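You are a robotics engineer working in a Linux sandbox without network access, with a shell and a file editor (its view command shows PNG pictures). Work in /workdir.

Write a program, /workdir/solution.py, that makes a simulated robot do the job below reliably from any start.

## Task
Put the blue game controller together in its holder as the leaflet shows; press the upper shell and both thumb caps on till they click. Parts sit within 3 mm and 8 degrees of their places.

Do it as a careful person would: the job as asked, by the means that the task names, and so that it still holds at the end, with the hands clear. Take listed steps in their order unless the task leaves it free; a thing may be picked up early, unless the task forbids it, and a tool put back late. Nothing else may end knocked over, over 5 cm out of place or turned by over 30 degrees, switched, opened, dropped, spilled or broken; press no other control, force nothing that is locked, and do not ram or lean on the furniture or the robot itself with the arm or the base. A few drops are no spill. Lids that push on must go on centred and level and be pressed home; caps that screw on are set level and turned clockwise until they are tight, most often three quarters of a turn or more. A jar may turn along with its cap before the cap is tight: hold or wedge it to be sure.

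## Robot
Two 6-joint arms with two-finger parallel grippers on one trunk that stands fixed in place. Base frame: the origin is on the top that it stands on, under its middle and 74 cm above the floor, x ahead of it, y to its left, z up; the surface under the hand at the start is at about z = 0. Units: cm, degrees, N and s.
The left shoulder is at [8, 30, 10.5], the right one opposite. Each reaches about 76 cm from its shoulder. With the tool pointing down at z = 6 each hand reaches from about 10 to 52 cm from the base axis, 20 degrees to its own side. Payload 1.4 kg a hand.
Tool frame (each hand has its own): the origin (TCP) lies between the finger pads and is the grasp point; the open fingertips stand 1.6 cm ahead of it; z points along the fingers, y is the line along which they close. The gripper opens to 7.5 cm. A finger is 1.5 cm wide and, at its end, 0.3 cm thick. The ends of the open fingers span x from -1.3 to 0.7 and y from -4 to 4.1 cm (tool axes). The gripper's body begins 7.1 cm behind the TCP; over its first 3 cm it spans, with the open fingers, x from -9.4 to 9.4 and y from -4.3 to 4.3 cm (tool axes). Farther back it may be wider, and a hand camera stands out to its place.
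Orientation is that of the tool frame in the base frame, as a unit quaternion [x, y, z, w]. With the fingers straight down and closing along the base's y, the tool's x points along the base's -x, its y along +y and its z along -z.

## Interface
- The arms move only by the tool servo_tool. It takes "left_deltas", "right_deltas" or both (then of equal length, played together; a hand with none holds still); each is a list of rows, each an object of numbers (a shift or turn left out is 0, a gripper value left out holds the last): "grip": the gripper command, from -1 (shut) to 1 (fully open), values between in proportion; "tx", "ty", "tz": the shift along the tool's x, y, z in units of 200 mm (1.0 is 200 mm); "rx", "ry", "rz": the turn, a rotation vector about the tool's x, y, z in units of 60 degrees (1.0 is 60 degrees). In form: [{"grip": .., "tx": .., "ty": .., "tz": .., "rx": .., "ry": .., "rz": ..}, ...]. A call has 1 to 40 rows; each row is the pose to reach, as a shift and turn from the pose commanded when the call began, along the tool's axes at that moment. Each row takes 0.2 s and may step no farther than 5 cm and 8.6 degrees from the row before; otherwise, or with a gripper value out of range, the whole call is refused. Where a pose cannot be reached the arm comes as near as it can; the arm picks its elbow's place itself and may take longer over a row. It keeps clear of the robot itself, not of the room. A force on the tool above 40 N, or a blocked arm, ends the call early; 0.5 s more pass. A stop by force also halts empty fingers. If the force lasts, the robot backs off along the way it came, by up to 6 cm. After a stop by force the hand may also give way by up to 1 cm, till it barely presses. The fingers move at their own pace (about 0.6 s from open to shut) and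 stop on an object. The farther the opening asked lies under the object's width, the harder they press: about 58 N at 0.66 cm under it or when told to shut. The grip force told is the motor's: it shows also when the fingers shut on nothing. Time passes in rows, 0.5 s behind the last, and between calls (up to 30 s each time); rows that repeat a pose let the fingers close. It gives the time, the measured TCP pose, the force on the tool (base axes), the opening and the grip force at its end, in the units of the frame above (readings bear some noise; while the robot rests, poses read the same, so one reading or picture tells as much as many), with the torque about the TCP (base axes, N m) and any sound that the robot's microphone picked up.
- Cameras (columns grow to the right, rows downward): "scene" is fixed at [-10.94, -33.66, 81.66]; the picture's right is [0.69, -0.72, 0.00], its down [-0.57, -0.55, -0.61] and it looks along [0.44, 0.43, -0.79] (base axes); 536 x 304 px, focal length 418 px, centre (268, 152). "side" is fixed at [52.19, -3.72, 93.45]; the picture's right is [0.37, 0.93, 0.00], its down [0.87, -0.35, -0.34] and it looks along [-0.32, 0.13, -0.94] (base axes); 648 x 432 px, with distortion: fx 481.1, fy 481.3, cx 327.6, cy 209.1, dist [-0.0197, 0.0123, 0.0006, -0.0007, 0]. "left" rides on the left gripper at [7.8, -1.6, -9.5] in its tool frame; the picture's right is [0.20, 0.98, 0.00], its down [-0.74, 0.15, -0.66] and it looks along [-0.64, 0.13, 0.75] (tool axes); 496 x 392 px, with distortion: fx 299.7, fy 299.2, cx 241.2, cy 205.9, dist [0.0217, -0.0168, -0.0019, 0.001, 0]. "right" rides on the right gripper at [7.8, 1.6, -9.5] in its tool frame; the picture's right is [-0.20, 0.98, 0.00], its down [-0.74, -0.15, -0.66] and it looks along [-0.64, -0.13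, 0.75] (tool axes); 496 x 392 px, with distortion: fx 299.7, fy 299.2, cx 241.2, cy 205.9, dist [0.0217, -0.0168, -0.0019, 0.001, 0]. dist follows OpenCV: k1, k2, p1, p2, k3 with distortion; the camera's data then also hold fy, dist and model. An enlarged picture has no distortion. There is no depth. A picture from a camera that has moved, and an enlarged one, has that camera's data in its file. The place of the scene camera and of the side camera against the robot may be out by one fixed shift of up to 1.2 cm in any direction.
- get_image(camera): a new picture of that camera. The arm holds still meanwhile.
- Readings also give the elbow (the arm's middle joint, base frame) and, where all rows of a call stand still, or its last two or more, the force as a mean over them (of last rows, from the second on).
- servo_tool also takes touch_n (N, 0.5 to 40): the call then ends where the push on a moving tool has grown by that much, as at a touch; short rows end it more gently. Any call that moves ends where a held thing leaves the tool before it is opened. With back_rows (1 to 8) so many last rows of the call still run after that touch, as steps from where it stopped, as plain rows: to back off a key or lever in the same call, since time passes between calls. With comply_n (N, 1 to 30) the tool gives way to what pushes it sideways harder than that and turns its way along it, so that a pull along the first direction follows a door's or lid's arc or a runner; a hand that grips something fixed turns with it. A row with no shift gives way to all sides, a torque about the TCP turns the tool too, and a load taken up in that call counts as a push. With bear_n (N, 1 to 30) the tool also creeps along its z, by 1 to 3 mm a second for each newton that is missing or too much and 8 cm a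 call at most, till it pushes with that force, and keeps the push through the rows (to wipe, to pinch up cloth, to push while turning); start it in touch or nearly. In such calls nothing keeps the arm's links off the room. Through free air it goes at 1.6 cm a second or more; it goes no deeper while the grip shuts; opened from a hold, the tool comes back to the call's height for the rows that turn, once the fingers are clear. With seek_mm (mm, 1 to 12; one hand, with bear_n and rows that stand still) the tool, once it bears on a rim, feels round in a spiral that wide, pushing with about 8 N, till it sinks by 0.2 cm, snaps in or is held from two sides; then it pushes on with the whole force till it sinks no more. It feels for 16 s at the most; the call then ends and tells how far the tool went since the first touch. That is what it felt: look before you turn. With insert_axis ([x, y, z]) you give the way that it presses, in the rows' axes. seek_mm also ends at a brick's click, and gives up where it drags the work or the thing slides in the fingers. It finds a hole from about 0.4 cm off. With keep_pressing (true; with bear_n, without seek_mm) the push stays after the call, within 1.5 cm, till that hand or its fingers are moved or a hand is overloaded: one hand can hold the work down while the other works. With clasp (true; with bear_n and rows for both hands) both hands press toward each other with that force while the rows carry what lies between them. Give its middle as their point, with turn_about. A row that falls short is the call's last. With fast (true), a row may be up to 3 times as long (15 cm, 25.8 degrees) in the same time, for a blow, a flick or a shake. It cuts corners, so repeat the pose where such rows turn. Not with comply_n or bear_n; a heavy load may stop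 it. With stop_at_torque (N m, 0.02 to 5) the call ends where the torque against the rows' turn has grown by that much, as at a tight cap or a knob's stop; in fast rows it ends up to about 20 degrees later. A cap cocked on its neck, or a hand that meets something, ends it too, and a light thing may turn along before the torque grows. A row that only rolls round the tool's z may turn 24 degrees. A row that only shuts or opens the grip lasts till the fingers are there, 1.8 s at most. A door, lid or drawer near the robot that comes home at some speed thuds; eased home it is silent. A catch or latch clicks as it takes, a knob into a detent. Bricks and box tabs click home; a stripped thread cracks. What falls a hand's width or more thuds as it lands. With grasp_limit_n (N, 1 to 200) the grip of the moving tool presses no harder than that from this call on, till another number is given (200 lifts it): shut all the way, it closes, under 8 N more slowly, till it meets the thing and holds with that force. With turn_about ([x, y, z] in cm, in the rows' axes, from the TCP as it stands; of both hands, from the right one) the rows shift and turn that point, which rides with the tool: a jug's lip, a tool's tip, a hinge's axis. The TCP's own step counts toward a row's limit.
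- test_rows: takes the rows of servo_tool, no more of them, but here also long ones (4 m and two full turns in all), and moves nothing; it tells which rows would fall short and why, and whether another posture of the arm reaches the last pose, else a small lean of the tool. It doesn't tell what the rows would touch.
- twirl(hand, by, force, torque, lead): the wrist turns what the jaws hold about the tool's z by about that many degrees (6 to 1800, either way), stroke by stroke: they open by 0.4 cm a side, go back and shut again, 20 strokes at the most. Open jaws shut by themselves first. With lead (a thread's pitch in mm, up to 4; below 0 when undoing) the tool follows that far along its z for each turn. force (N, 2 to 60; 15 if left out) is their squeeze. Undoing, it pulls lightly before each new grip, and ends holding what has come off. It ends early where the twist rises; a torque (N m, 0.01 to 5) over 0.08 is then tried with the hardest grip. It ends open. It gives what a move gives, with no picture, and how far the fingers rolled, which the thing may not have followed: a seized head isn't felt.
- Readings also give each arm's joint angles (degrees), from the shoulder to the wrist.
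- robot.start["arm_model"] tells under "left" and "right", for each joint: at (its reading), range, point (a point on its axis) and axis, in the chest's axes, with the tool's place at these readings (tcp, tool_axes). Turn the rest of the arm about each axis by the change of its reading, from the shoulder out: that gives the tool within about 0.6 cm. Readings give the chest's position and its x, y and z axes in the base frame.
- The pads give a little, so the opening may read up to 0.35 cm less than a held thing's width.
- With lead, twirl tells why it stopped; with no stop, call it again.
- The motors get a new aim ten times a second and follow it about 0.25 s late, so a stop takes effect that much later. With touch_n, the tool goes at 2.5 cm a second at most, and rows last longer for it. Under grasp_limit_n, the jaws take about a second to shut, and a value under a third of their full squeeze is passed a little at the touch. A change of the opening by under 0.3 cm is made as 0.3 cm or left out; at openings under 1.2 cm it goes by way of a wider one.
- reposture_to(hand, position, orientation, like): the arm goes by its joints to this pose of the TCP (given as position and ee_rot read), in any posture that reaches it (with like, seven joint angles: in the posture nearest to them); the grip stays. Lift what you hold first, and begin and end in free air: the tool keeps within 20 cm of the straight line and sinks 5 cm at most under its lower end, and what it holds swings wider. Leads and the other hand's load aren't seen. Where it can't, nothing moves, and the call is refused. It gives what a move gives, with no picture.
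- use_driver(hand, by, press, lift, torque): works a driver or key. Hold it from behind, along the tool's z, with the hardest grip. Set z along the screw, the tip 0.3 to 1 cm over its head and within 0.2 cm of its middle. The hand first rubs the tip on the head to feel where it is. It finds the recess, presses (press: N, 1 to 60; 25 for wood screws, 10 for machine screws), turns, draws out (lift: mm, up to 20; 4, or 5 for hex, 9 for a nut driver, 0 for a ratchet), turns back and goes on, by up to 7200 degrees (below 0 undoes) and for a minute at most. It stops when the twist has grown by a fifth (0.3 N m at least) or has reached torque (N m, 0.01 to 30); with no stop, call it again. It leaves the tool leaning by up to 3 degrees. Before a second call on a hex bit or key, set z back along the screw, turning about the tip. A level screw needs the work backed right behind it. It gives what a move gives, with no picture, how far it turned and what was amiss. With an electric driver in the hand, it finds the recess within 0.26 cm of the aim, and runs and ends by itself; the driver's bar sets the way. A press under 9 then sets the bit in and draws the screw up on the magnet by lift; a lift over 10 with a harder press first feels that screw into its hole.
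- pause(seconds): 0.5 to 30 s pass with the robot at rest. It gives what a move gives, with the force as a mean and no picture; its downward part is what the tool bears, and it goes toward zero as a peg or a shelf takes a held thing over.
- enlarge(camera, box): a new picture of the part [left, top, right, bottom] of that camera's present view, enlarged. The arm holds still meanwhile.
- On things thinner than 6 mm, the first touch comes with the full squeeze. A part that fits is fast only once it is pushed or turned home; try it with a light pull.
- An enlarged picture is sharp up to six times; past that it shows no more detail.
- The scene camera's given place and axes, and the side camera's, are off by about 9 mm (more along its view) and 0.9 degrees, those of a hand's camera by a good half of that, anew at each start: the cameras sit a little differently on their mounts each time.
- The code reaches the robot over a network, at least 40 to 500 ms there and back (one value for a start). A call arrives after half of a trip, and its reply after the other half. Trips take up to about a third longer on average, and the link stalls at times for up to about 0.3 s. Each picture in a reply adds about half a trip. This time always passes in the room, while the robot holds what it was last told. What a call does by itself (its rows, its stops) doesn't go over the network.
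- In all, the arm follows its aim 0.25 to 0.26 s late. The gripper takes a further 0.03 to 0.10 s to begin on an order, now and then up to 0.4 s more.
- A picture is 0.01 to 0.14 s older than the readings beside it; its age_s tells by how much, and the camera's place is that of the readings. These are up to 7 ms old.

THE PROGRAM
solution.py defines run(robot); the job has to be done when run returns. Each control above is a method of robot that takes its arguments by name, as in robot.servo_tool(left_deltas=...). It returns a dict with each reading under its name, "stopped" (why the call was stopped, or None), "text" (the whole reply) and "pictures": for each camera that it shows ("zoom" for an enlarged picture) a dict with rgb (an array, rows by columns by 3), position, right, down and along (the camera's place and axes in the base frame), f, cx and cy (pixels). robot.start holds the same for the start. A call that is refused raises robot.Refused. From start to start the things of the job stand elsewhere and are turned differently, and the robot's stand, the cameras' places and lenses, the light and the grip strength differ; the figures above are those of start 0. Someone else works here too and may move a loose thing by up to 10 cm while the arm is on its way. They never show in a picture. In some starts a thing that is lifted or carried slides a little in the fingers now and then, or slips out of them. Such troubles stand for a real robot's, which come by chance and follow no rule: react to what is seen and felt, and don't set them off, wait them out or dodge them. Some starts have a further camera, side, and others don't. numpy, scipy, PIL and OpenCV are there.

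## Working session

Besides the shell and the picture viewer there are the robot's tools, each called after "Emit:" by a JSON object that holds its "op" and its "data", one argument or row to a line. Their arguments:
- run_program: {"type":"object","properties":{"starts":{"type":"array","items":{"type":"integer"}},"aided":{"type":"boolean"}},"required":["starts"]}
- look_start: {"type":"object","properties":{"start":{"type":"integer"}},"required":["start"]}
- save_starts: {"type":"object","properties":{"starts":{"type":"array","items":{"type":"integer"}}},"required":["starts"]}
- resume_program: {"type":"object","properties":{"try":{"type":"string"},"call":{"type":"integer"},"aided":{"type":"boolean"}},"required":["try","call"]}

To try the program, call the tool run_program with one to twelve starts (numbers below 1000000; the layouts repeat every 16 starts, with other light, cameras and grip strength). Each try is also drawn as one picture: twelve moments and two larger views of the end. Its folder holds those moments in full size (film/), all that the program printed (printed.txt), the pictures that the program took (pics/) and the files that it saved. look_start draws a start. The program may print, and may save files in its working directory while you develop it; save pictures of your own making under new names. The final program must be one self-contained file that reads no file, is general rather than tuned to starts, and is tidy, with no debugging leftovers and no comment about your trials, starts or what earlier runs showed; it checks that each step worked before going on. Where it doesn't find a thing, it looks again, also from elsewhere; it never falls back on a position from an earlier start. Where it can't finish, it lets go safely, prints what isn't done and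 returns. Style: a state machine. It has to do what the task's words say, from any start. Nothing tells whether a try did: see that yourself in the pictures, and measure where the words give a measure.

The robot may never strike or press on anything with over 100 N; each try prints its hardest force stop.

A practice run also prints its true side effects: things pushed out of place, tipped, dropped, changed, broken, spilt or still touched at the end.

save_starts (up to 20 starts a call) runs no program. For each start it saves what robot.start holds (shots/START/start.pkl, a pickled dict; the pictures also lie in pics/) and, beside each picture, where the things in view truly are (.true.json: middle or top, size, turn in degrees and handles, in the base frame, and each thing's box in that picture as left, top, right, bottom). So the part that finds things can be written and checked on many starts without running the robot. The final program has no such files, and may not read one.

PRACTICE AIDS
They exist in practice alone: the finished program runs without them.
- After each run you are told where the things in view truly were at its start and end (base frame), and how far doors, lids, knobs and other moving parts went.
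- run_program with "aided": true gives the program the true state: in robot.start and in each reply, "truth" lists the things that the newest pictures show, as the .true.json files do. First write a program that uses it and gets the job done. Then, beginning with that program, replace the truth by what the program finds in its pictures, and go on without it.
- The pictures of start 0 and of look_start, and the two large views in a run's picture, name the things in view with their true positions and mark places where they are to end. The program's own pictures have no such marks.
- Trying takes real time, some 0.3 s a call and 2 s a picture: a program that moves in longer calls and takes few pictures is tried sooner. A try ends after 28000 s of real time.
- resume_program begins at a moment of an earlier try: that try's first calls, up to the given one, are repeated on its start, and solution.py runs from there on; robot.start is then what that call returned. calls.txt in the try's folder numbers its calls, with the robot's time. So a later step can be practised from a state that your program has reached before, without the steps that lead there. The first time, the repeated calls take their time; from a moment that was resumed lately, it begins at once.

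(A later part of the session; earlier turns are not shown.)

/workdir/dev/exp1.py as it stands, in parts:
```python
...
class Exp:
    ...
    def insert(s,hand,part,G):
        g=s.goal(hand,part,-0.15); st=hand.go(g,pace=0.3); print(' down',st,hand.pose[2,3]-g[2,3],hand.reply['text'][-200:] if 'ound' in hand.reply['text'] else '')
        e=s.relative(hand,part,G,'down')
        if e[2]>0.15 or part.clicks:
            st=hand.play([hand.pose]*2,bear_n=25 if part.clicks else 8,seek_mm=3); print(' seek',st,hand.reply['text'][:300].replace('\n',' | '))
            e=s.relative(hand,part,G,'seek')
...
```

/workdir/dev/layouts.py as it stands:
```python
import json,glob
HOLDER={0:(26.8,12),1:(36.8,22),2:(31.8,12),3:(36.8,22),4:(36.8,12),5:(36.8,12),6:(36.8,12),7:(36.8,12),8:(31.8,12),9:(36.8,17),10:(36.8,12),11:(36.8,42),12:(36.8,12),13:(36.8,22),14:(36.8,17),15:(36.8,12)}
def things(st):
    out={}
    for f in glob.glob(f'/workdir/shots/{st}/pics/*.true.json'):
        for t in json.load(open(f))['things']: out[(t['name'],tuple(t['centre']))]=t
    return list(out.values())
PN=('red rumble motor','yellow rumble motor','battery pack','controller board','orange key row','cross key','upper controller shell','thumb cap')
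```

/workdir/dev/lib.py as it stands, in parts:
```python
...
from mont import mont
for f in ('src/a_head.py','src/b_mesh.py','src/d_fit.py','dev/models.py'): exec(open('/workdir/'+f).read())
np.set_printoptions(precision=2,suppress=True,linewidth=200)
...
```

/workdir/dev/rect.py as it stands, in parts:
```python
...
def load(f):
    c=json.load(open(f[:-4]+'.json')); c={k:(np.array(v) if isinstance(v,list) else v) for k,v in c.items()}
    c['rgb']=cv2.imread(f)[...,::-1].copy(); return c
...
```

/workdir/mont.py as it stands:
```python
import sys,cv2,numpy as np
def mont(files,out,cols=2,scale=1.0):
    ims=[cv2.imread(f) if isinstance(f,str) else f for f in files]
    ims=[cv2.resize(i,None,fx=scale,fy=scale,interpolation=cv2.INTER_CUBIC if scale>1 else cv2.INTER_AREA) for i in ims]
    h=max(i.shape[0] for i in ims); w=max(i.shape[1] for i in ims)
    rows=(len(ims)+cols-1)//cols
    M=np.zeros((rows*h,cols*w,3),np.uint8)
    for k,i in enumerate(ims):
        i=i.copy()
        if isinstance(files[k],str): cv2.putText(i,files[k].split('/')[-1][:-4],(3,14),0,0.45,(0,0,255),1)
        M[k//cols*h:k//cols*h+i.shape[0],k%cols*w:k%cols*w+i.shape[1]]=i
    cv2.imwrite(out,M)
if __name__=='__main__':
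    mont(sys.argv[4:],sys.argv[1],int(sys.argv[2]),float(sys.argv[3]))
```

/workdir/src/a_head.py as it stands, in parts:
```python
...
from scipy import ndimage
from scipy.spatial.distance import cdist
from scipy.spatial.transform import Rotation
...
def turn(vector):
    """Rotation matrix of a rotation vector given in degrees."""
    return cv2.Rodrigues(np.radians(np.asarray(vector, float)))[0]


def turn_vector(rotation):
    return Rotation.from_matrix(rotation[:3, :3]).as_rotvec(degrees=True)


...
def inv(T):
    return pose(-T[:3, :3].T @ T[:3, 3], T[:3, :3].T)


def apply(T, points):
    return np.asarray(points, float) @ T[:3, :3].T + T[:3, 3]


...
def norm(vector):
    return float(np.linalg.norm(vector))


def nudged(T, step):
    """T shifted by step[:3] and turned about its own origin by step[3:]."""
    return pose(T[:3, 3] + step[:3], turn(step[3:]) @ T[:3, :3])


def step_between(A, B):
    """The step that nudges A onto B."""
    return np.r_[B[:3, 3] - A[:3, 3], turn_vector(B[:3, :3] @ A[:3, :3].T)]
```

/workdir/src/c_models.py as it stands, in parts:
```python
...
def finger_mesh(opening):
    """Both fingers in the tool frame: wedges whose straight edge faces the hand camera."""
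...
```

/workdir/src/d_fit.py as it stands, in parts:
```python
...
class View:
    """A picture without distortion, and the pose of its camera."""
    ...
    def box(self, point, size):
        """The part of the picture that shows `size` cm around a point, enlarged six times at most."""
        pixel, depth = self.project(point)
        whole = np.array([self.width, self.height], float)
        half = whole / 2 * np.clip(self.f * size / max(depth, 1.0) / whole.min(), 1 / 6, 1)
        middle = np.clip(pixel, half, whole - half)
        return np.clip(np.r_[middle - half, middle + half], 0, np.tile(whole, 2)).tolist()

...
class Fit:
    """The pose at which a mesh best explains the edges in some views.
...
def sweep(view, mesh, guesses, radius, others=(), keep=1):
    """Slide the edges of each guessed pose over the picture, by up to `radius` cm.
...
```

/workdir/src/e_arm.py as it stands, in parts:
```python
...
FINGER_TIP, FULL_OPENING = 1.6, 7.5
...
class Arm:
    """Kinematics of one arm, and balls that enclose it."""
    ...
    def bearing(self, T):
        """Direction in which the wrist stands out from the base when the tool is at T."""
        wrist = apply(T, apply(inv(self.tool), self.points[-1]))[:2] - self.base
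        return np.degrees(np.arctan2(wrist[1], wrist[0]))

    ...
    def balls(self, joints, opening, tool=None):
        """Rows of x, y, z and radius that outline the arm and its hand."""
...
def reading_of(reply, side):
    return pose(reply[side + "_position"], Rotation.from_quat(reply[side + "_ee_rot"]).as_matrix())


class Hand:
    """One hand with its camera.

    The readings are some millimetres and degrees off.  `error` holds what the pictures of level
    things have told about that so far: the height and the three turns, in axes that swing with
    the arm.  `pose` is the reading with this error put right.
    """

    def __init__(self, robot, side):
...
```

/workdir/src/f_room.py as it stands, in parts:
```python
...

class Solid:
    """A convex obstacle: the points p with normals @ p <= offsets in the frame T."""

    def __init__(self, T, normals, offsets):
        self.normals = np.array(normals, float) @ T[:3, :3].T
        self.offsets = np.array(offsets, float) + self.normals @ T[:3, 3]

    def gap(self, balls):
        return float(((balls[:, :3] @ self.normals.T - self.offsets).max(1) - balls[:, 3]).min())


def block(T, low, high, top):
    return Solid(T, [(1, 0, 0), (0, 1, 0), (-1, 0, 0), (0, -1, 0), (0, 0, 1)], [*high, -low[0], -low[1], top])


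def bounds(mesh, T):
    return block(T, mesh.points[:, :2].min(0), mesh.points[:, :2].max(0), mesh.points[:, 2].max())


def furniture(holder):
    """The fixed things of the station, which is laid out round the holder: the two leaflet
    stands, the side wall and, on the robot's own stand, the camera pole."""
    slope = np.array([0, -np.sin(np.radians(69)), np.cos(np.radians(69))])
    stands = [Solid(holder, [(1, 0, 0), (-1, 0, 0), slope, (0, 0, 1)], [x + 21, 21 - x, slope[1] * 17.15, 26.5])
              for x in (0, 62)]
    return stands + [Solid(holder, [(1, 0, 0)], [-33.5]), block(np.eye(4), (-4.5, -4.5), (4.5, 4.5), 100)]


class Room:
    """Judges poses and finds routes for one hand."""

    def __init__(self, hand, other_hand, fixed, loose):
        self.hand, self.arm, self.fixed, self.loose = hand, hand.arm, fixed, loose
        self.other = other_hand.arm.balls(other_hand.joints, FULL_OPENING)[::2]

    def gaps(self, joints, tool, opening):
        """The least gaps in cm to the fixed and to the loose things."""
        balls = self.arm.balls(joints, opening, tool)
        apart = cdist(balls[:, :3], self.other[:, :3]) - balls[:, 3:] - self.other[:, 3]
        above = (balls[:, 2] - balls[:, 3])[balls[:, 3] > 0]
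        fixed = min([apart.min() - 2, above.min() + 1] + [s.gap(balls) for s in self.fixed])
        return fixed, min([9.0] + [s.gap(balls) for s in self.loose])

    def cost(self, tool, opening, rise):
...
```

```bash
cd /workdir/runs/008_start0 && python3 ../../mont.py /tmp/m.png 2 0.8 003_red_motor_spot.jpg 006_red_motor_low.jpg 024_battery_low.jpg 029_board_spot.jpg 033_board_low.jpg 042_key_row_low.jpg; cat printed.txt | head -120
```

```text
cal True [ 8.53 -1.36 -9.5 ]
holder 0.75 [26.89 12.54 -0.  ] -89.6 [ 0.08 -0.56 -2.5 ]
== red motor 0.058297218633874694 3
 spot 0.65 [34.89 17.86  0.  ] -107.0 [-0.03 -0.54 -2.36]
 spot 0.51 [34.88 17.82 -0.  ] -107.0 [-0.02 -0.34 -2.1 ]
 spot 0.41 [34.93 17.78 -0.  ] -107.0 [ 0.07 -0.15 -1.89]
 at grasp [-0.04 -0.08 -0.09 -0.39 -0.03 -0.23] [-0.2 -0.4  0.5]
 again [-0.07 -0.04 -0.06 -0.13 -0.02 -0.22]
 shut 1.89 27.9 [-0.9 -0.2  0.4]
 held 0.44 [-0.01  0.02  0.13  0.7   0.12 -0.22] w 1.89
 held 0.48 [ 0.    0.08  0.09  1.73 -0.04 -0.22] w 1.89
  high 0.69 [ 0.04 -0.07  4.66  2.15 -0.72 -0.55] F [ 1.2 -1.8  1.4]
 held 0.42 [ 0.    0.04  0.11  1.08 -0.15 -0.22] w 1.89
  low 0.64 [-0.04  0.    1.08 -0.4  -0.13 -0.08] F [-0.4  0.2 -0.2]
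 held 0.42 [ 0.    0.04  0.11  1.03 -0.19 -0.23] w 1.89
  low 0.64 [-0.02  0.01  0.98 -0.46 -0.18  0.06] F [ 0.8 -0.6  0.8]
 down None 0.12864035421580278 
 held 0.54 [-0.    0.02  0.11  0.38 -0.01 -0.22] w 1.89
  down 0.63 [ 0.   -0.02  0.02 -0.76  0.13  0.09] F [-0.1  0.3  2.9]
 truth [([24.3, 18.3, 3.1], 13.0, 8)]
== yellow motor 0.006733764758741536 26
 spot 0.6 [12.49 14.66  0.  ] -100.0 [-0.25 -0.63 -2.32]
 spot 0.5 [12.55 14.67  0.  ] -100.0 [-0.18 -0.48 -1.88]
 spot 0.41 [12.54 14.6   0.  ] -100.0 [-0.09 -0.34 -1.58]
 at grasp [ 0.02 -0.14 -0.04  0.06  0.1   0.21] [-1.9  2.3 -0.3]
 again [ 0.05 -0.16  0.01 -0.26  0.04  0.12]
 shut 1.89 27.8 [-0.1  0.  -0.7]
 held 0.45 [ 0.03  0.04  0.    0.6  -0.71  0.12] w 1.89
 held 0.34 [ 0.05  0.06 -0.    1.2  -1.1   0.12] w 1.89
  high 0.36 [ 0.49 -0.34  4.38  6.39 -1.61  1.72] F [1.7 0.1 0.5]
 held 0.43 [ 0.04  0.05  0.    0.77 -0.78  0.12] w 1.89
  low 0.35 [-0.1   0.1   1.52 -3.24 -1.46 -1.28] F [-2.3  3.2  0.3]
 held 0.43 [ 0.03  0.05 -0.    0.84 -0.69  0.12] w 1.89
  low 0.39 [-0.11  0.15  1.5   0.66 -2.28  0.72] F [ 2.6 -1.4  4.2]
 held 0.43 [ 0.03  0.05  0.    0.84 -0.69  0.12] w 1.89
  low 0.41 [-0.1   0.13  1.6   0.87 -1.11 -0.42] F [0.5 2.1 6.4]
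 down None 1.6411001756109522 
 held 0.47 [ 0.11  0.06  0.05  2.02 -4.34  0.1 ] w 1.89
  down 0.41 [-0.1   0.12  1.61  1.6  -3.77 -0.24] F [ 1.4 -0.3 15.6]
 seek None clock: 62.1 | left_position: [25.12, 6.85, 4.97] | left_ee_rot: [0.507, 0.858, 0.032, -0.077] | left_ft_force: [0.4, -3.9, 10.1] | left_mean force: [0.22, -0.22, 10.07] | left_ft_torque: [-0.03, -0.14, 0.04] | left_width: 1.89 | left_grip_force: 28.0 | left_joint angles: [51.9, 26.7, 0.0, 91.2, 71.7, 90.1, -9.3] | le
 held 0.45 [ 0.11  0.09  0.1   3.12 -4.88  0.13] w 1.89
  seek 0.4 [-0.17  0.03  1.65  0.09 -3.79 -1.31] F [ 0.4 -3.9 10.1]
 truth [([23.9, 6.4, 3.2], -59.0, 27)]
== battery 1.7311079951008037 76
 spot 0.82 [36.38  6.07  0.  ] -165.0 [-0.24  0.06 -2.78]
 spot 0.66 [36.28  5.96  0.  ] -164.9 [-0.17 -0.04 -1.98]
 spot 0.64 [36.26  5.82  0.  ] -165.0 [-0.15 -0.01 -2.06]
 at grasp [ 0.01 -0.19 -0.28 -0.37 -0.02 -0.15] [ 2.1 -1.8  1.6]
 again [ 0.02 -0.18 -0.26  0.09  0.21  0.01]
 shut 4.71 28.4 [ 1.3 -1.6  0.2]
 held 0.64 [-0.02 -0.02 -0.23 -0.63  0.19  0.18] w 4.71
 held 0.69 [-0.01 -0.02 -0.23 -0.58  0.14  0.18] w 4.71
  high 0.49 [ 0.25  0.61  3.82  0.8   0.04 -0.97] F [ 4.4 -1.   0.2]
 held 0.7 [-0.01 -0.02 -0.24 -0.71  0.24  0.22] w 4.71
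  low 0.48 [ 0.    0.05  0.92  0.31 -0.04 -0.04] F [-0.1  0.2  0.6]
 held 0.7 [-0.01 -0.02 -0.23 -0.72  0.27  0.25] w 4.71
  low 0.48 [ 0.02 -0.02  0.59 -0.29  0.18 -0.  ] F [ 1.1 -1.3  0.2]
 down None 0.1689047055195929 
 held 0.7 [-0.01 -0.05 -0.21 -0.81  0.05  0.11] w 4.71
  down 0.47 [ 0.04  0.01  0.15  1.36  0.56 -0.28] F [ 0.  -0.5  0.1]
 truth [([28.3, 12.3, 1.9], -90.0, 8)]
== board 7.300630601721809 102
stopped stopped in row 1 (left hand): the arm was blocked (forearm on something outside); the commanded pose is now the measured one
 spot 0.77 [26.27 35.32 -0.  ] -4.7 [ 0.25 -1.69 -3.02]
 spot 0.81 [26.26 35.43 -0.  ] -4.7 [ 0.33 -1.4  -3.12]
 spot 0.79 [26.27 35.4   0.  ] -4.8 [ 0.33 -1.43 -3.05]
 at grasp [-0.76  0.09 -1.1  -1.24  2.37  0.71] [ 0.2 -0.1 -1.1]
 again [-0.69  0.18 -0.71 -0.78  2.03  0.97]
 shut 0.09 0.0 [ 0.5  0.  -0.5]
 held 0.76 [ 0.11  0.22 -0.59 -0.45  1.2   0.14] w 0.09
 held 0.1 [  0.    -0.39  -0.71 -14.45  -4.69  -4.02] w 0.09
  high 0.36 [-0.08 -0.5   1.94 -9.88 -2.43 -2.  ] F [-1.7  0.4 -0.5]
 held 0.11 [ -0.16  -0.56  -1.01 -25.34  -9.05  -8.54] w 0.09
  low 0.47 [-0.24 -0.04  0.7  -7.47 -4.49 -6.66] F [ 1.8 -0.5  0.3]
 held 0.16 [ -0.18  -0.16  -2.19 -35.3  -13.66 -15.79] w 0.09
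  low 0.38 [ -0.22   0.55  -0.1  -10.33  -2.68  -7.06] F [-1.1  1.1 -0.7]
 held 0.07 [ -0.14  -0.51  -1.41 -28.45 -13.36 -17.81] w 0.09
  low 0.31 [ 0.34 -0.86  1.14  6.55  3.15 -2.19] F [-1.4  4.  -1. ]
 down None 0.08514666308273355 
 held 0.16 [ -0.3   -0.28  -2.1  -30.21 -17.17 -22.07] w 0.09
  down 0.31 [-0.33  0.56 -0.29 -1.2  -2.87 -5.14] F [-1.9  0.5  1.9]
 truth [([26.9, 35.7, 1.1], -7.0, 0)]
== key row 0.17965233314209414 129
 spot 0.33 [18.91  4.68 -0.  ] 179.9 [-0.16  5.56 -8.3 ]
 spot 0.19 [19.1   4.61 -0.  ] 179.3 [ 0.44  5.57 -8.25]
 spot 0.22 [19.45  4.49 -0.  ] 178.8 [ 0.55  5.6  -8.19]
 at grasp [ 0.47 -0.03 -1.4  -0.3   0.4  -0.81] [ 0.  -3.4  9.5]
 again [ 0.44 -0.04 -1.36 -0.04  0.11 -0.29]
 shut 4.32 27.5 [-1.6 -2.3 13.5]
 held 0.19 [-0.17 -0.23 -0.41  7.32  7.88  3.44] w 4.32
 held 0.45 [-0.07 -0.16 -0.67  4.16  2.2   0.55] w 4.26
  high 0.12 [-0.26  0.14  2.18 -0.38  1.69  2.6 ] F [-0.4 -0.8  0.1]
 held 0.41 [-0.13 -0.13 -0.73  3.76  4.07  1.75] w 4.26
  low 0.11 [-0.36  0.06  0.45 -0.45  2.2   1.93] F [ 3.7 -1.9  1.8]
 held 0.4 [-0.14 -0.11 -0.75  3.76  4.41  1.99] w 4.26
  low 0.11 [-0.1  -0.18  0.54 -0.9   0.56 -0.25] F [0.  0.8 1.3]
 held 0.41 [-0.14 -0.12 -0.74  3.73  4.45  1.99] w 4.26
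  low 0.11 [-0.13 -0.2   0.67 -0.58 -0.09 -0.3 ] F [ 2.5 -1.   1.3]
 down None 0.22862436616968118 
 held 0.39 [-0.13 -0.1  -0.76  3.68  3.96  1.73] w 4.26
  down 0.11 [0.05 0.02 0.08 0.37 0.12 0.53] F [-0.7  0.5  0.8]
 truth [([27.3, 12.6, 2.9], 90.0, 105)]
== cross key inf 160
```

View /tmp/m.png

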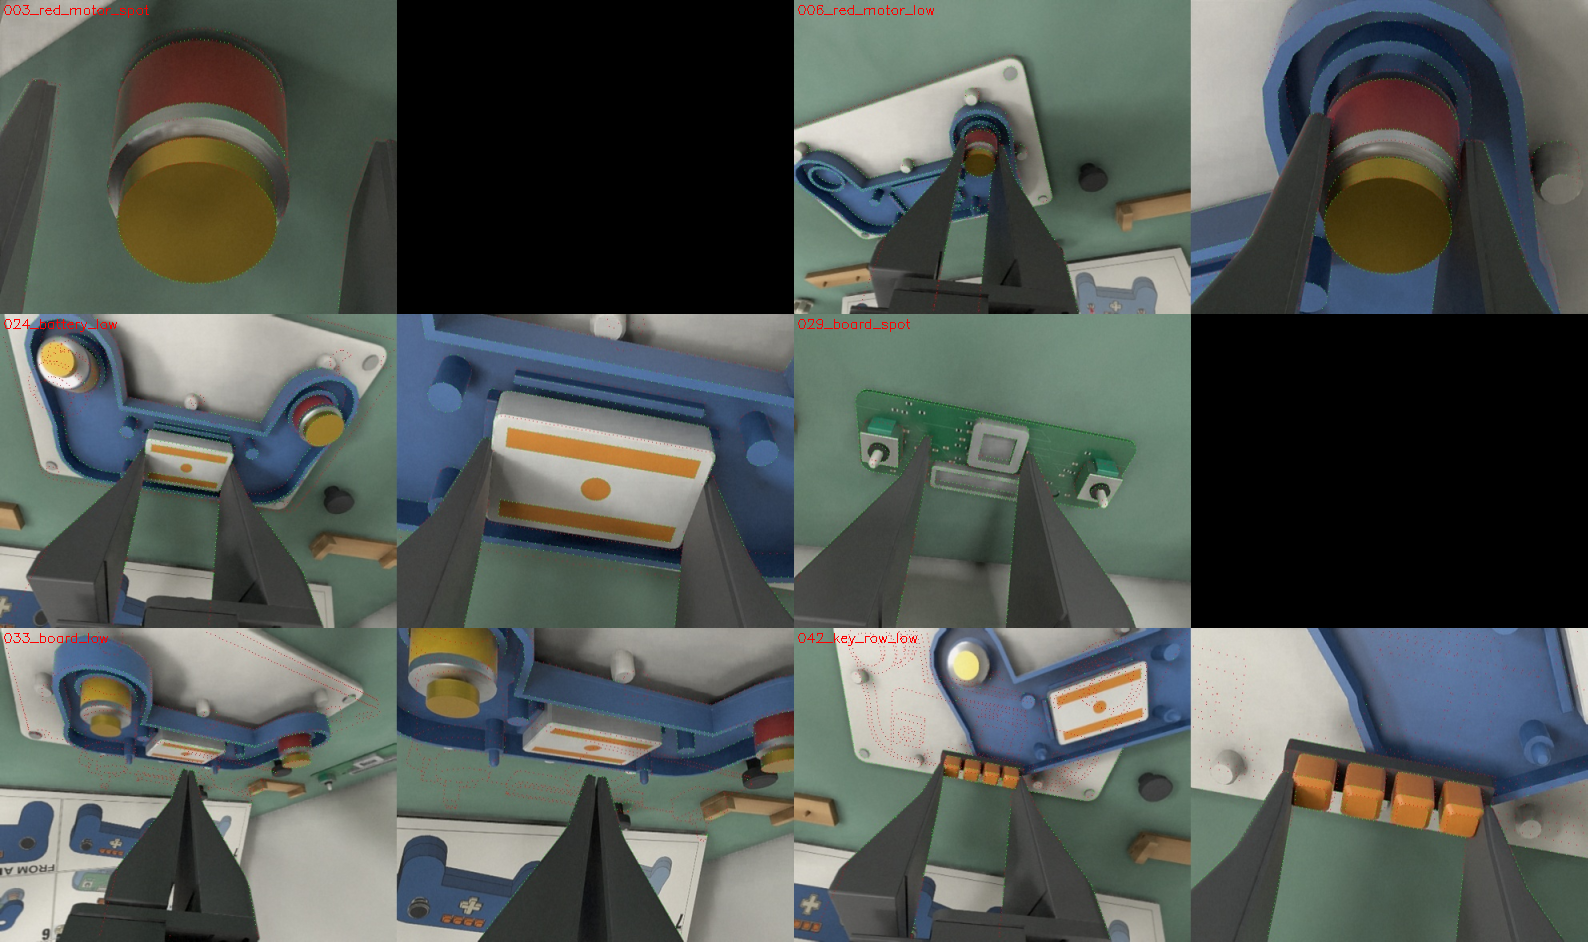

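```bash
cd /workdir && python3 - <<'E'
import pickle,cv2,numpy as np
ims=[]
for s in range(16):
    p=pickle.load(open(f'shots/{s}/start.pkl','rb'))['pictures']
    im=cv2.resize(np.asarray(p['scene']['rgb'])[...,::-1],(480,272)); cv2.putText(im,str(s),(5,20),0,0.7,(0,0,255),2); ims.append(im)
cv2.imwrite('/tmp/m.png',np.vstack([np.hstack(ims[i:i+4]) for i in range(0,16,4)]))
ims=[]
for s in range(16):
    p=pickle.load(open(f'shots/{s}/start.pkl','rb'))['pictures']
    im=cv2.resize(np.asarray(p['side']['rgb'])[...,::-1],(432,288)); cv2.putText(im,str(s),(5,20),0,0.7,(0,0,255),2); ims.append(im)
cv2.imwrite('/tmp/m2.png',np.vstack([np.hstack(ims[i:i+4]) for i in range(0,16,4)]))
E
```

```text
(no output)
```

View /tmp/m.png

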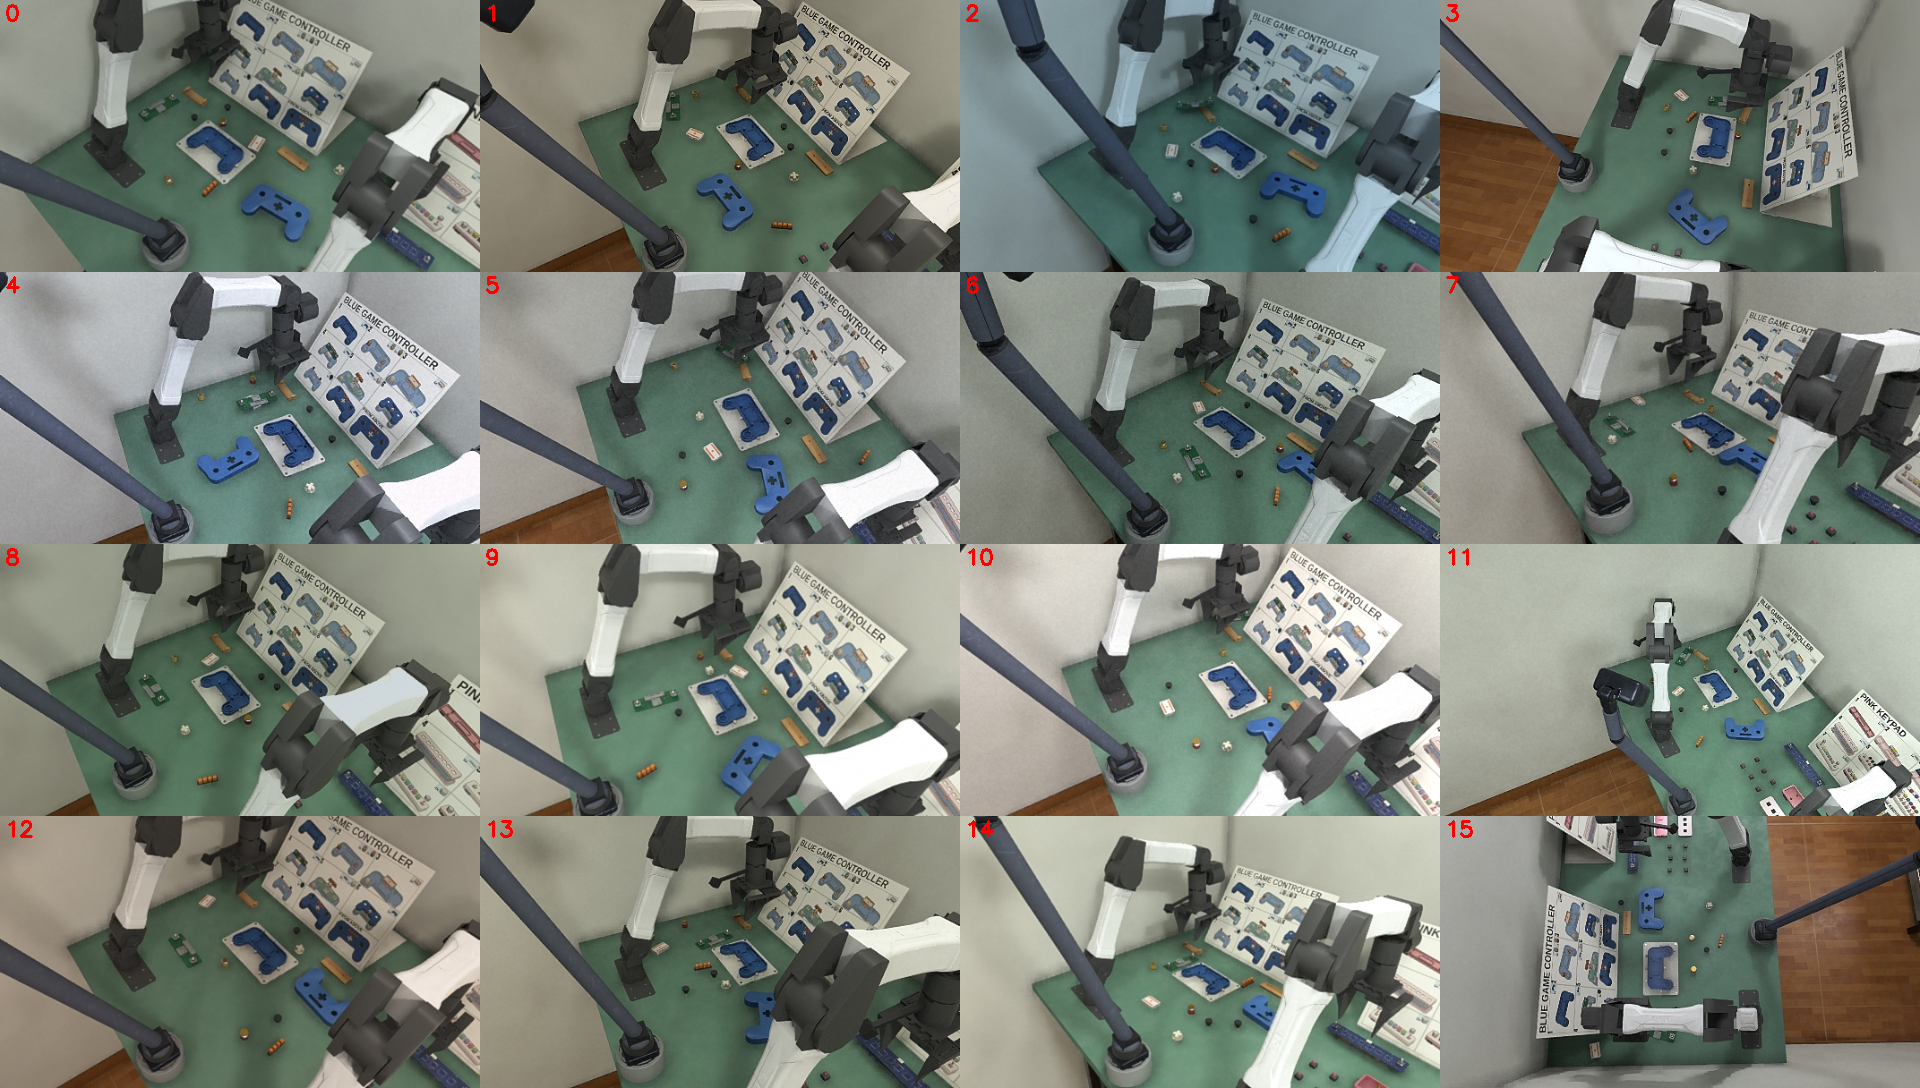

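View /tmp/m2.png

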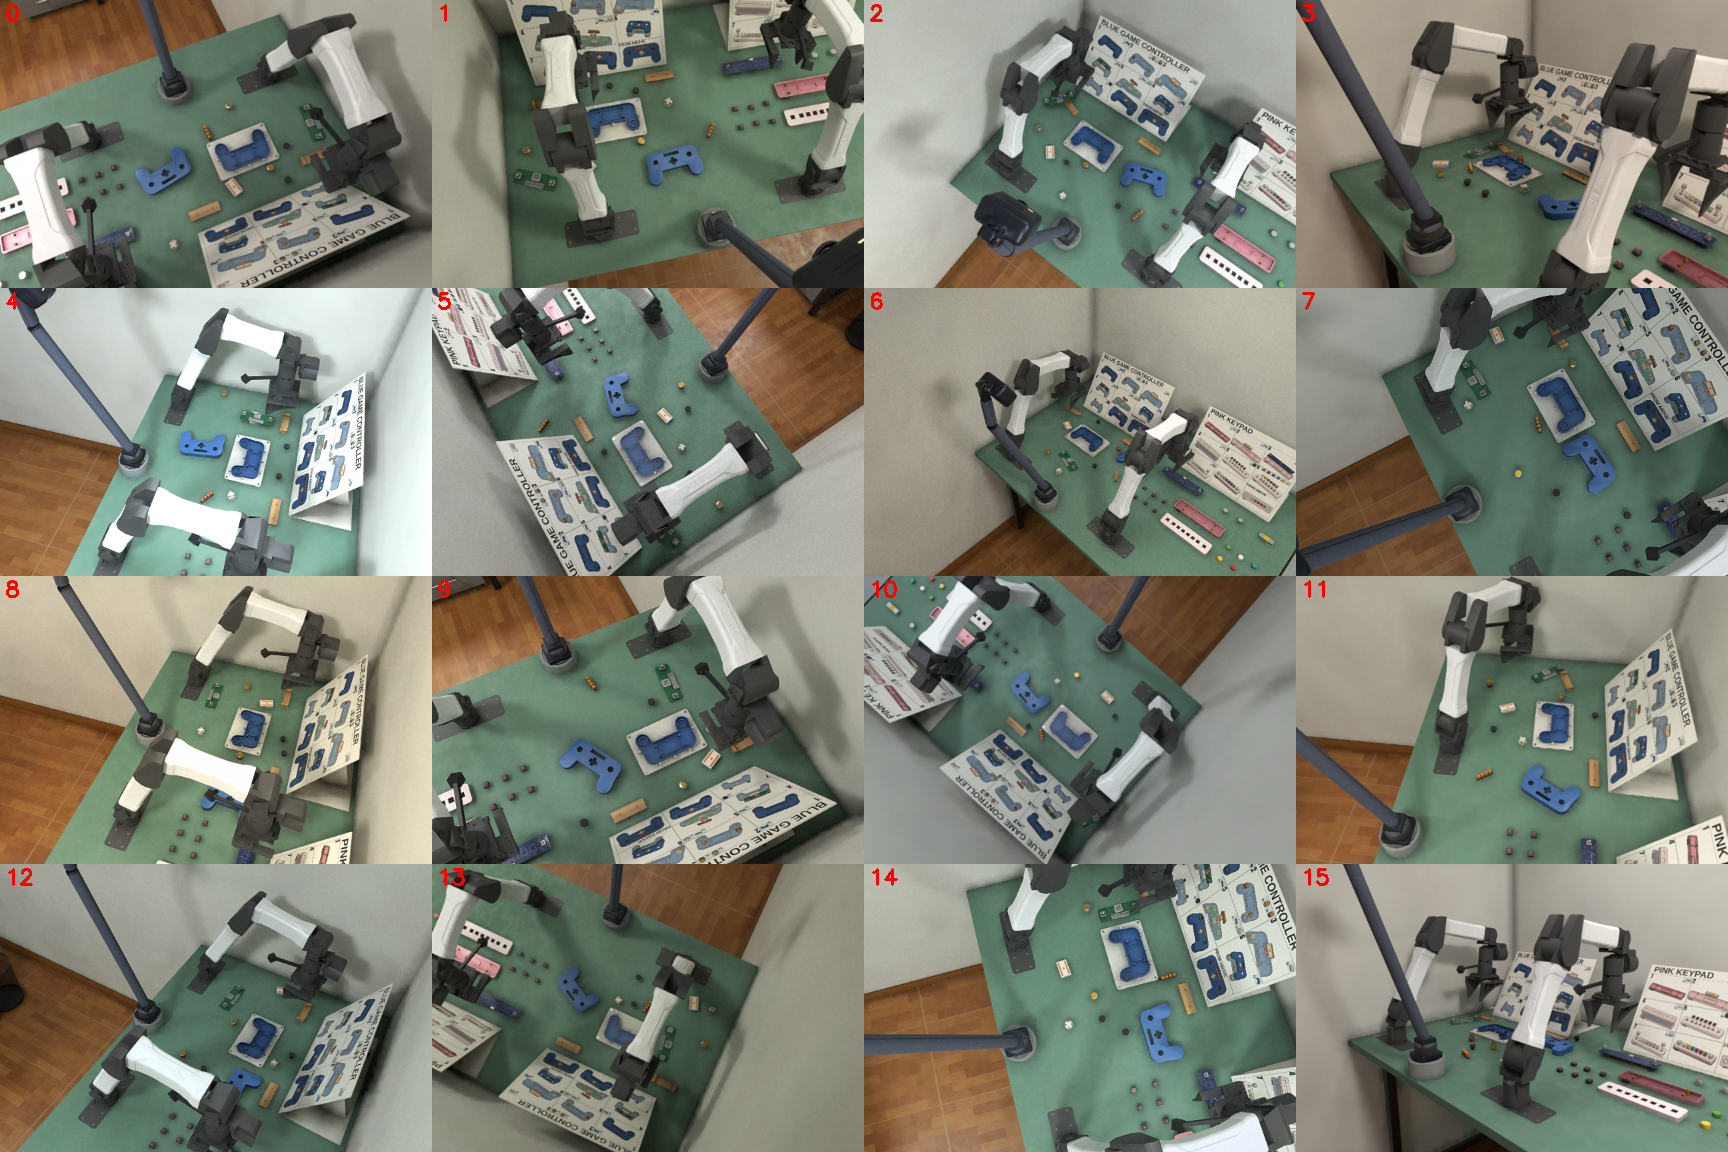

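```bash
cd /workdir && python3 - <<'E'
import re
s=open('src/e_arm.py').read()
a=s.index('class Hand:')
new='''class Camera:
    def __init__(self, robot, name):
        self.robot, self.name = robot, name
        self.lens = View(robot.start["pictures"][name])
        self.doubt = np.array([0.7, 1.0, 1.0])

    def look(self, at=None, size=None):
        """The whole view, or `size` cm around a point enlarged."""
        if at is None:
            return View(self.robot.get_image(camera=self.name)["pictures"][self.name], self.lens.pose)
        return View(self.robot.enlarge(camera=self.name, box=self.lens.box(at, size))["pictures"]["zoom"], self.lens.pose)

    def in_front(self):
        """Placed meshes that belong to the camera's own carrier."""
        return []

    def anchor(self, seen, truth):
        """Put the camera's pose right by a thing that a fit has placed at `seen`."""
        self.lens.pose = truth @ inv(seen.pose) @ self.lens.pose


class Hand(Camera):
    """One hand with its camera.

    The readings are some millimetres and degrees off.  `error` is the step that puts them right,
    as far as the pictures have told, in axes that swing with the arm; `doubt` is how unsure the
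    height and the two tilts still are.  `pose` is the reading put right.
    """

    def __init__(self, robot, name):
        super().__init__(robot, name)
        self.arm = Arm(robot.start, name)
        self.mount, self.calibrated = self.arm.camera, False
        self.error, self.doubt = np.zeros(6), np.array([0.5, 3.0, 3.0])
        self.joints = np.array(robot.start[name + "_joint angles"], float)[self.arm.moving]
        self.note(robot.start)
        self.home = self.pose

    def note(self, reply):
        joints = np.array(reply[self.name + "_joint angles"], float)[self.arm.moving]
        grown = np.hypot(self.doubt, norm(joints - self.joints) * np.array([0.006, 0.02, 0.02]))
        self.doubt = np.maximum(self.doubt, np.minimum(grown, (0.4, 1.2, 1.2)))
        self.reply, self.joints = reply, joints
        self.read = reading_of(reply, self.name)
        self.opening = float(reply[self.name + "_width"])
        self.force = np.array(reply[self.name + "_ft_force"], float)

    def swing(self, T):
        return np.kron(np.eye(2), turn((0, 0, self.arm.bearing(T))))

    @property
    def pose(self):
        return nudged(self.read, self.swing(self.read) @ self.error)

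    def reading_for(self, T):
        rough = nudged(T, -self.swing(T) @ self.error)
        return nudged(T, -self.swing(rough) @ self.error)

    def anchor(self, seen, truth):
        self.error = self.swing(self.read).T @ step_between(self.read, truth @ inv(seen.pose) @ self.pose)
        self.doubt = np.minimum(self.doubt, np.maximum(3 * seen.doubt[2:5], (0.08, 0.3, 0.3)))

    # ------------------------------------------------ moving

    def play(self, poses, opening=None, **options):
        """Run through poses, one a row, and give the reason for a stop.  They count from the
        present pose, so that what the soft joints have lagged behind is made up for."""
        while poses:
            poses, rows = self.line(poses[0], pace=4.5) + poses[1:], []
            for T in poses[:40]:
                move = inv(self.read) @ self.reading_for(T)
                values = np.r_[move[:3, 3] / 20, turn_vector(move) / 60]
                rows.append(dict(zip(("tx", "ty", "tz", "rx", "ry", "rz"), values.tolist())))
                if opening is not None:
                    rows[-1]["grip"] = float(np.clip(2 * opening / FULL_OPENING - 1, -1, 1))
            self.note(self.robot.servo_tool(**{self.name + "_deltas": rows}, **options))
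            poses = [] if self.reply["stopped"] else poses[40:]
        return self.reply["stopped"]

    def line(self, goal, pace):
        start = self.pose
        step = step_between(start, goal)
        count = int(max(norm(step[:3]) / pace, norm(step[3:]) / 8.0)) + 1
        return [nudged(start, step * k / count) for k in range(1, count + 1)]

    def go(self, goal, opening=None, pace=3.0, **options):
        return self.play(self.line(goal, pace), opening, **options)

    def settle(self, goal, within=0.06, pace=3.0):
        """Go to a pose, and make up for the joints' friction in further small moves."""
        stopped = self.go(goal, pace=pace)
        for _ in range(3):
            miss = step_between(self.pose, goal)
            if stopped or norm(miss[:3]) + norm(miss[3:]) / 12 < within or self.force[2] > 7:
                break
            stopped = self.go(goal)
        return stopped

    def set_fingers(self, opening, **options):
        self.play([self.pose], opening, **options)

    # ------------------------------------------------ looking

    def look(self, at=None, size=None):
        self.lens.pose = self.pose @ self.mount
        return super().look(at, size)

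    def in_front(self):
        return [(finger_mesh(self.opening), self.pose)]

    def calibrate(self):
        """Find out from the fingers in the picture how the camera sits on its mount."""
        mesh, tool = self.in_front()[0]
        views = [self.look(), self.look(apply(tool, (-1, 0, -1)), self.opening + 3)]
        guesses = [pose(views[0].pose[:3, 2] * depth) @ tool for depth in np.arange(-1.2, 1.3, 0.3)]
        fits = [Fit(views[:1], mesh, T, (0.5, 0.5, 0.5, 0.4, 0.4, 0.4), reach=6)
                for _, T in sweep(views[0], mesh, guesses, 1.3, keep=3)]
        rough = max(fits, key=lambda fit: fit.score).pose
        fit = Fit(views, mesh, pose(rough[:3, 3], tool[:3, :3]), (0.5, 0.5, 0.5, 0.1, 0.1, 0.1), reach=5, start=rough)
        if fit.score > 0.4:
            self.mount, self.calibrated = inv(fit.pose) @ views[0].pose, True


'''
open('src/e_arm.py','w').write(s[:a]+new)

s=open('src/f_room.py').read()
a=s.index('class Solid:'); b=s.index('class Room:')
new='''class Solid:
    """A convex obstacle: the hull of some corners."""

    def __init__(self, corners):
        planes = np.unique(ConvexHull(corners).equations.round(5), axis=0)
        self.normals, self.offsets = planes[:, :3], -planes[:, 3]

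    def gaps(self, points):
        return (points @ self.normals.T - self.offsets).max(-1)

    def hides(self, eye, points, margin):
        """Whether the line of sight to each point comes closer than `margin`."""
        outside = self.normals @ eye - self.offsets - margin
        rate = (points - eye) @ self.normals.T
        share = -outside / np.where(np.abs(rate) < 1e-6, 1e-6, rate)
        enters = np.where(rate <= -1e-6, share, 0).max(-1)
        leaves = np.where(rate > -1e-6, share, 1).min(-1)
        return np.maximum(enters, 0) < np.minimum(leaves, 1)


def block(T, low, high):
    return Solid(apply(T, list(itertools.product(*zip(low, high)))))


def bounds(mesh, T):
    return block(T, mesh.points.min(0) - (0, 0, 3), mesh.points.max(0))


def furniture(holder):
    """The fixed things of the station, which is laid out round the holder: the two leaflet
    stands and the side wall; and on the robot's own stand the camera pole."""
    section = [(15.2, -5), (27.3, 26.5), (37, 26.5), (37, -5)]
    stands = [Solid(apply(holder, [(middle + x, y, z) for x in (-21, 21) for y, z in section])) for middle in (0, 62)]
    return stands + [block(holder, (-60, -99, -9), (-33.5, 99, 150)), block(np.eye(4), (-4.5, -4.5, -9), (4.5, 4.5, 40))]


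def gripper_solids(tool, opening):
    fingers = np.split(apply(tool, finger_mesh(opening).points), 2)
    return [Solid(finger) for finger in fingers] + [block(tool, (-9.4, -6.2, -12), (0.2, 6.2, -6))]


'''
s=s[:a]+new+s[b:]
s=s.replace('''        fixed = min([apart.min() - 2, above.min() + 1] + [s.gap(balls) for s in self.fixed])
        return fixed, min([9.0] + [s.gap(balls) for s in self.loose])
''','''        fixed, loose = ([(thing.gaps(balls[:, :3]) - balls[:, 3]).min() for thing in things]
                        for things in (self.fixed, self.loose))
        return min([apart.min() - 2, above.min() + 1] + fixed), min([9.0] + loose)
''')
open('src/f_room.py','w').write(s)
s=open('src/a_head.py').read()
s=s.replace('from scipy.spatial.distance','from scipy.spatial import ConvexHull\nfrom scipy.spatial.distance')
open('src/a_head.py','w').write(s)
s=open('src/d_fit.py').read()
s+='''def close_fit(views, mesh, guess, slack, others=(), reach=12.0, start=None):
    """A fit that is run twice: from afar on the first view, then from close by on all."""
    rough = Fit(views[:1], mesh, guess, slack, others, reach, start)
    return Fit(views, mesh, guess, slack, others, 4.0, rough.pose)


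'''
s=s.replace("[:keep]\n\ndef close","[:keep]\n\n\ndef close")
open('src/d_fit.py','w').write(s)
E
tail -12 src/d_fit.py; grep -n "_start\|scene\|side" -r shots/0/pics/000_scene.json | head; python3 - <<'E'
import sys; sys.path.insert(0,'/workdir/dev')
from layouts import *
for st in (0,4,5,11):
    print(st,HOLDER[st])
    for t in sorted(things(st),key=lambda t:t['name']):
        if t['name'] not in ('key switch',): print('   ',t['name'],t['centre'],t['size'],t['yaw'],t['tilt'])
    if st==0: print(t)
E
```

```text
        shifted = view.project(middle)[0] + cell * np.array([column - span, row - span])
        shift = view.on_plane(shifted, middle[2])[0] - middle
        results.append((float(scores.max()), pose(shift) @ guess))
    return sorted(results, key=lambda r: -r[0])[:keep]


def close_fit(views, mesh, guess, slack, others=(), reach=12.0, start=None):
    """A fit that is run twice: from afar on the first view, then from close by on all."""
    rough = Fit(views[:1], mesh, guess, slack, others, reach, start)
    return Fit(views, mesh, guess, slack, others, 4.0, rough.pose)


0 (26.8, 12)
    battery pack [35.9, 5.2, 0.6] [4.8, 3.0, 1.1] -165.0 0
    controller board [26.3, 35.8, 1.1] [12.4, 4.4, 2.1] -5.0 0
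    cross key [44.2, -16.1, 0.9] [2.5, 2.5, 1.7] -142.0 0
    keypad board [37.0, -35.0, 2.4] [19.2, 4.0, 2.0] -90.0 0
    leaflet [53.6, 12.0, 13.3] [42.0, 19.3, 26.5] -90.0 0
    lower controller shell [26.8, 12.0, 1.7] [15.9, 9.1, 2.1] -90.0 0
    orange key row [17.3, 4.2, 0.9] [5.0, 0.9, 1.7] 3.0 0
    red rumble motor [34.8, 17.3, 1.2] [2.0, 2.0, 2.3] -2.0 0
    small board rest [36.5, 31.0, 0.7] [8.6, 2.6, 1.4] -90.0 0
    thumb cap [39.9, 20.4, 0.9] [2.0, 2.0, 1.7] -136.0 0
    thumb cap [30.4, 24.6, 0.9] [2.0, 2.0, 1.7] -95.0 0
    upper controller shell [23.8, -11.8, 1.0] [15.9, 9.1, 1.9] -80.0 0
    yellow rumble motor [11.7, 13.7, 1.2] [2.0, 2.0, 2.3] -55.0 0
{'name': 'yellow rumble motor', 'centre': [11.7, 13.7, 1.2], 'size': [2.0, 2.0, 2.3], 'yaw': -55.0, 'tilt': 0, 'foot_top_z': [0.0, 2.3]}
4 (36.8, 12)
    battery pack [34.8, 30.7, 0.6] [4.8, 3.0, 1.1] -79.0 0
    controller board [36.0, 30.3, 2.2] [12.4, 4.4, 2.1] 178.0 0
    cross key [34.5, -3.1, 0.9] [2.5, 2.5, 1.7] -56.0 0
    keypad board [47.0, -35.0, 2.4] [19.2, 4.0, 2.0] -90.0 0
    long board rest [47.0, -35.0, 0.7] [13.0, 2.4, 1.4] -90.0 0
    orange key row [27.1, -5.9, 0.9] [5.0, 0.9, 1.7] -124.0 0
    red rumble motor [39.0, 39.5, 1.2] [2.0, 2.0, 2.3] 83.0 0
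    small board rest [46.5, 31.0, 0.7] [8.6, 2.6, 1.4] -90.0 0
    thumb cap [48.1, 7.7, 0.9] [2.0, 2.0, 1.7] -91.0 0
    thumb cap [48.7, 20.3, 0.9] [2.0, 2.0, 1.7] 156.0 0
    upper controller shell [19.7, 13.4, 1.0] [15.9, 9.1, 1.9] -172.0 0
    yellow rumble motor [21.1, 39.5, 1.2] [2.0, 2.0, 2.3] -130.0 0
5 (36.8, 12)
    battery pack [23.4, 5.5, 0.6] [4.8, 3.0, 1.1] 101.0 0
    controller board [44.3, 36.4, 2.0] [12.4, 4.4, 2.1] 112.0 9
    cross key [24.7, 17.8, 0.9] [2.5, 2.5, 1.7] 168.0 0
    keypad board [47.0, -35.0, 2.4] [19.2, 4.0, 2.0] -90.0 0
    long board rest [47.0, -35.0, 0.7] [13.0, 2.4, 1.4] -90.0 0
    orange key row [59.8, -13.0, 0.9] [5.0, 0.9, 1.7] -153.0 0
    red rumble motor [12.6, -0.5, 1.2] [2.0, 2.0, 2.3] 64.0 0
    small board rest [44.7, 28.6, 0.7] [8.6, 2.6, 1.4] -102.0 0
    thumb cap [47.0, 5.5, 0.9] [2.0, 2.0, 1.7] 83.0 0
    thumb cap [15.6, 7.7, 0.9] [2.0, 2.0, 1.7] 145.0 0
    upper controller shell [32.6, -8.7, 1.0] [15.9, 9.1, 1.9] -107.0 0
    yellow rumble motor [25.0, 39.2, 1.2] [2.0, 2.0, 2.3] -55.0 0
11 (36.8, 42)
    battery pack [21.2, 47.1, 0.6] [4.8, 3.0, 1.1] -157.0 0
    controller board [33.4, 65.6, 1.1] [12.4, 4.4, 2.1] -143.0 0
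    cross key [27.4, 34.0, 0.9] [2.5, 2.5, 1.7] 126.0 0
    keypad battery [46.5, -43.5, 0.5] [5.6, 1.8, 1.1] -90.0 0
    keypad board [47.0, -5.0, 2.4] [19.2, 4.0, 2.0] -90.0 0
    keypad case [36.2, -20.0, 1.0] [20.8, 5.7, 2.0] -90.0 0
    keypad cover [27.0, -20.0, 0.6] [20.8, 5.2, 1.1] -90.0 0
    leaflet [63.6, -20.0, 13.3] [42.0, 19.3, 26.5] -90.0 0
    lower controller shell [36.8, 42.0, 1.7] [15.9, 9.1, 2.1] -90.0 0
    orange key row [17.7, 20.7, 0.9] [5.0, 0.9, 1.7] 35.0 0
    red rumble motor [13.5, 57.3, 1.2] [2.0, 2.0, 2.3] -106.0 0
    small board rest [40.3, 62.3, 0.7] [8.6, 2.6, 1.4] -72.0 0
    thumb cap [49.8, 46.8, 0.9] [2.0, 2.0, 1.7] 6.0 0
    thumb cap [17.9, 37.5, 0.9] [2.0, 2.0, 1.7] -47.0 0
    upper controller shell [36.4, 18.0, 1.0] [15.9, 9.1, 1.9] 150.0 0
    yellow rumble motor [38.7, 54.0, 1.2] [2.0, 2.0, 2.3] 92.0 0
```

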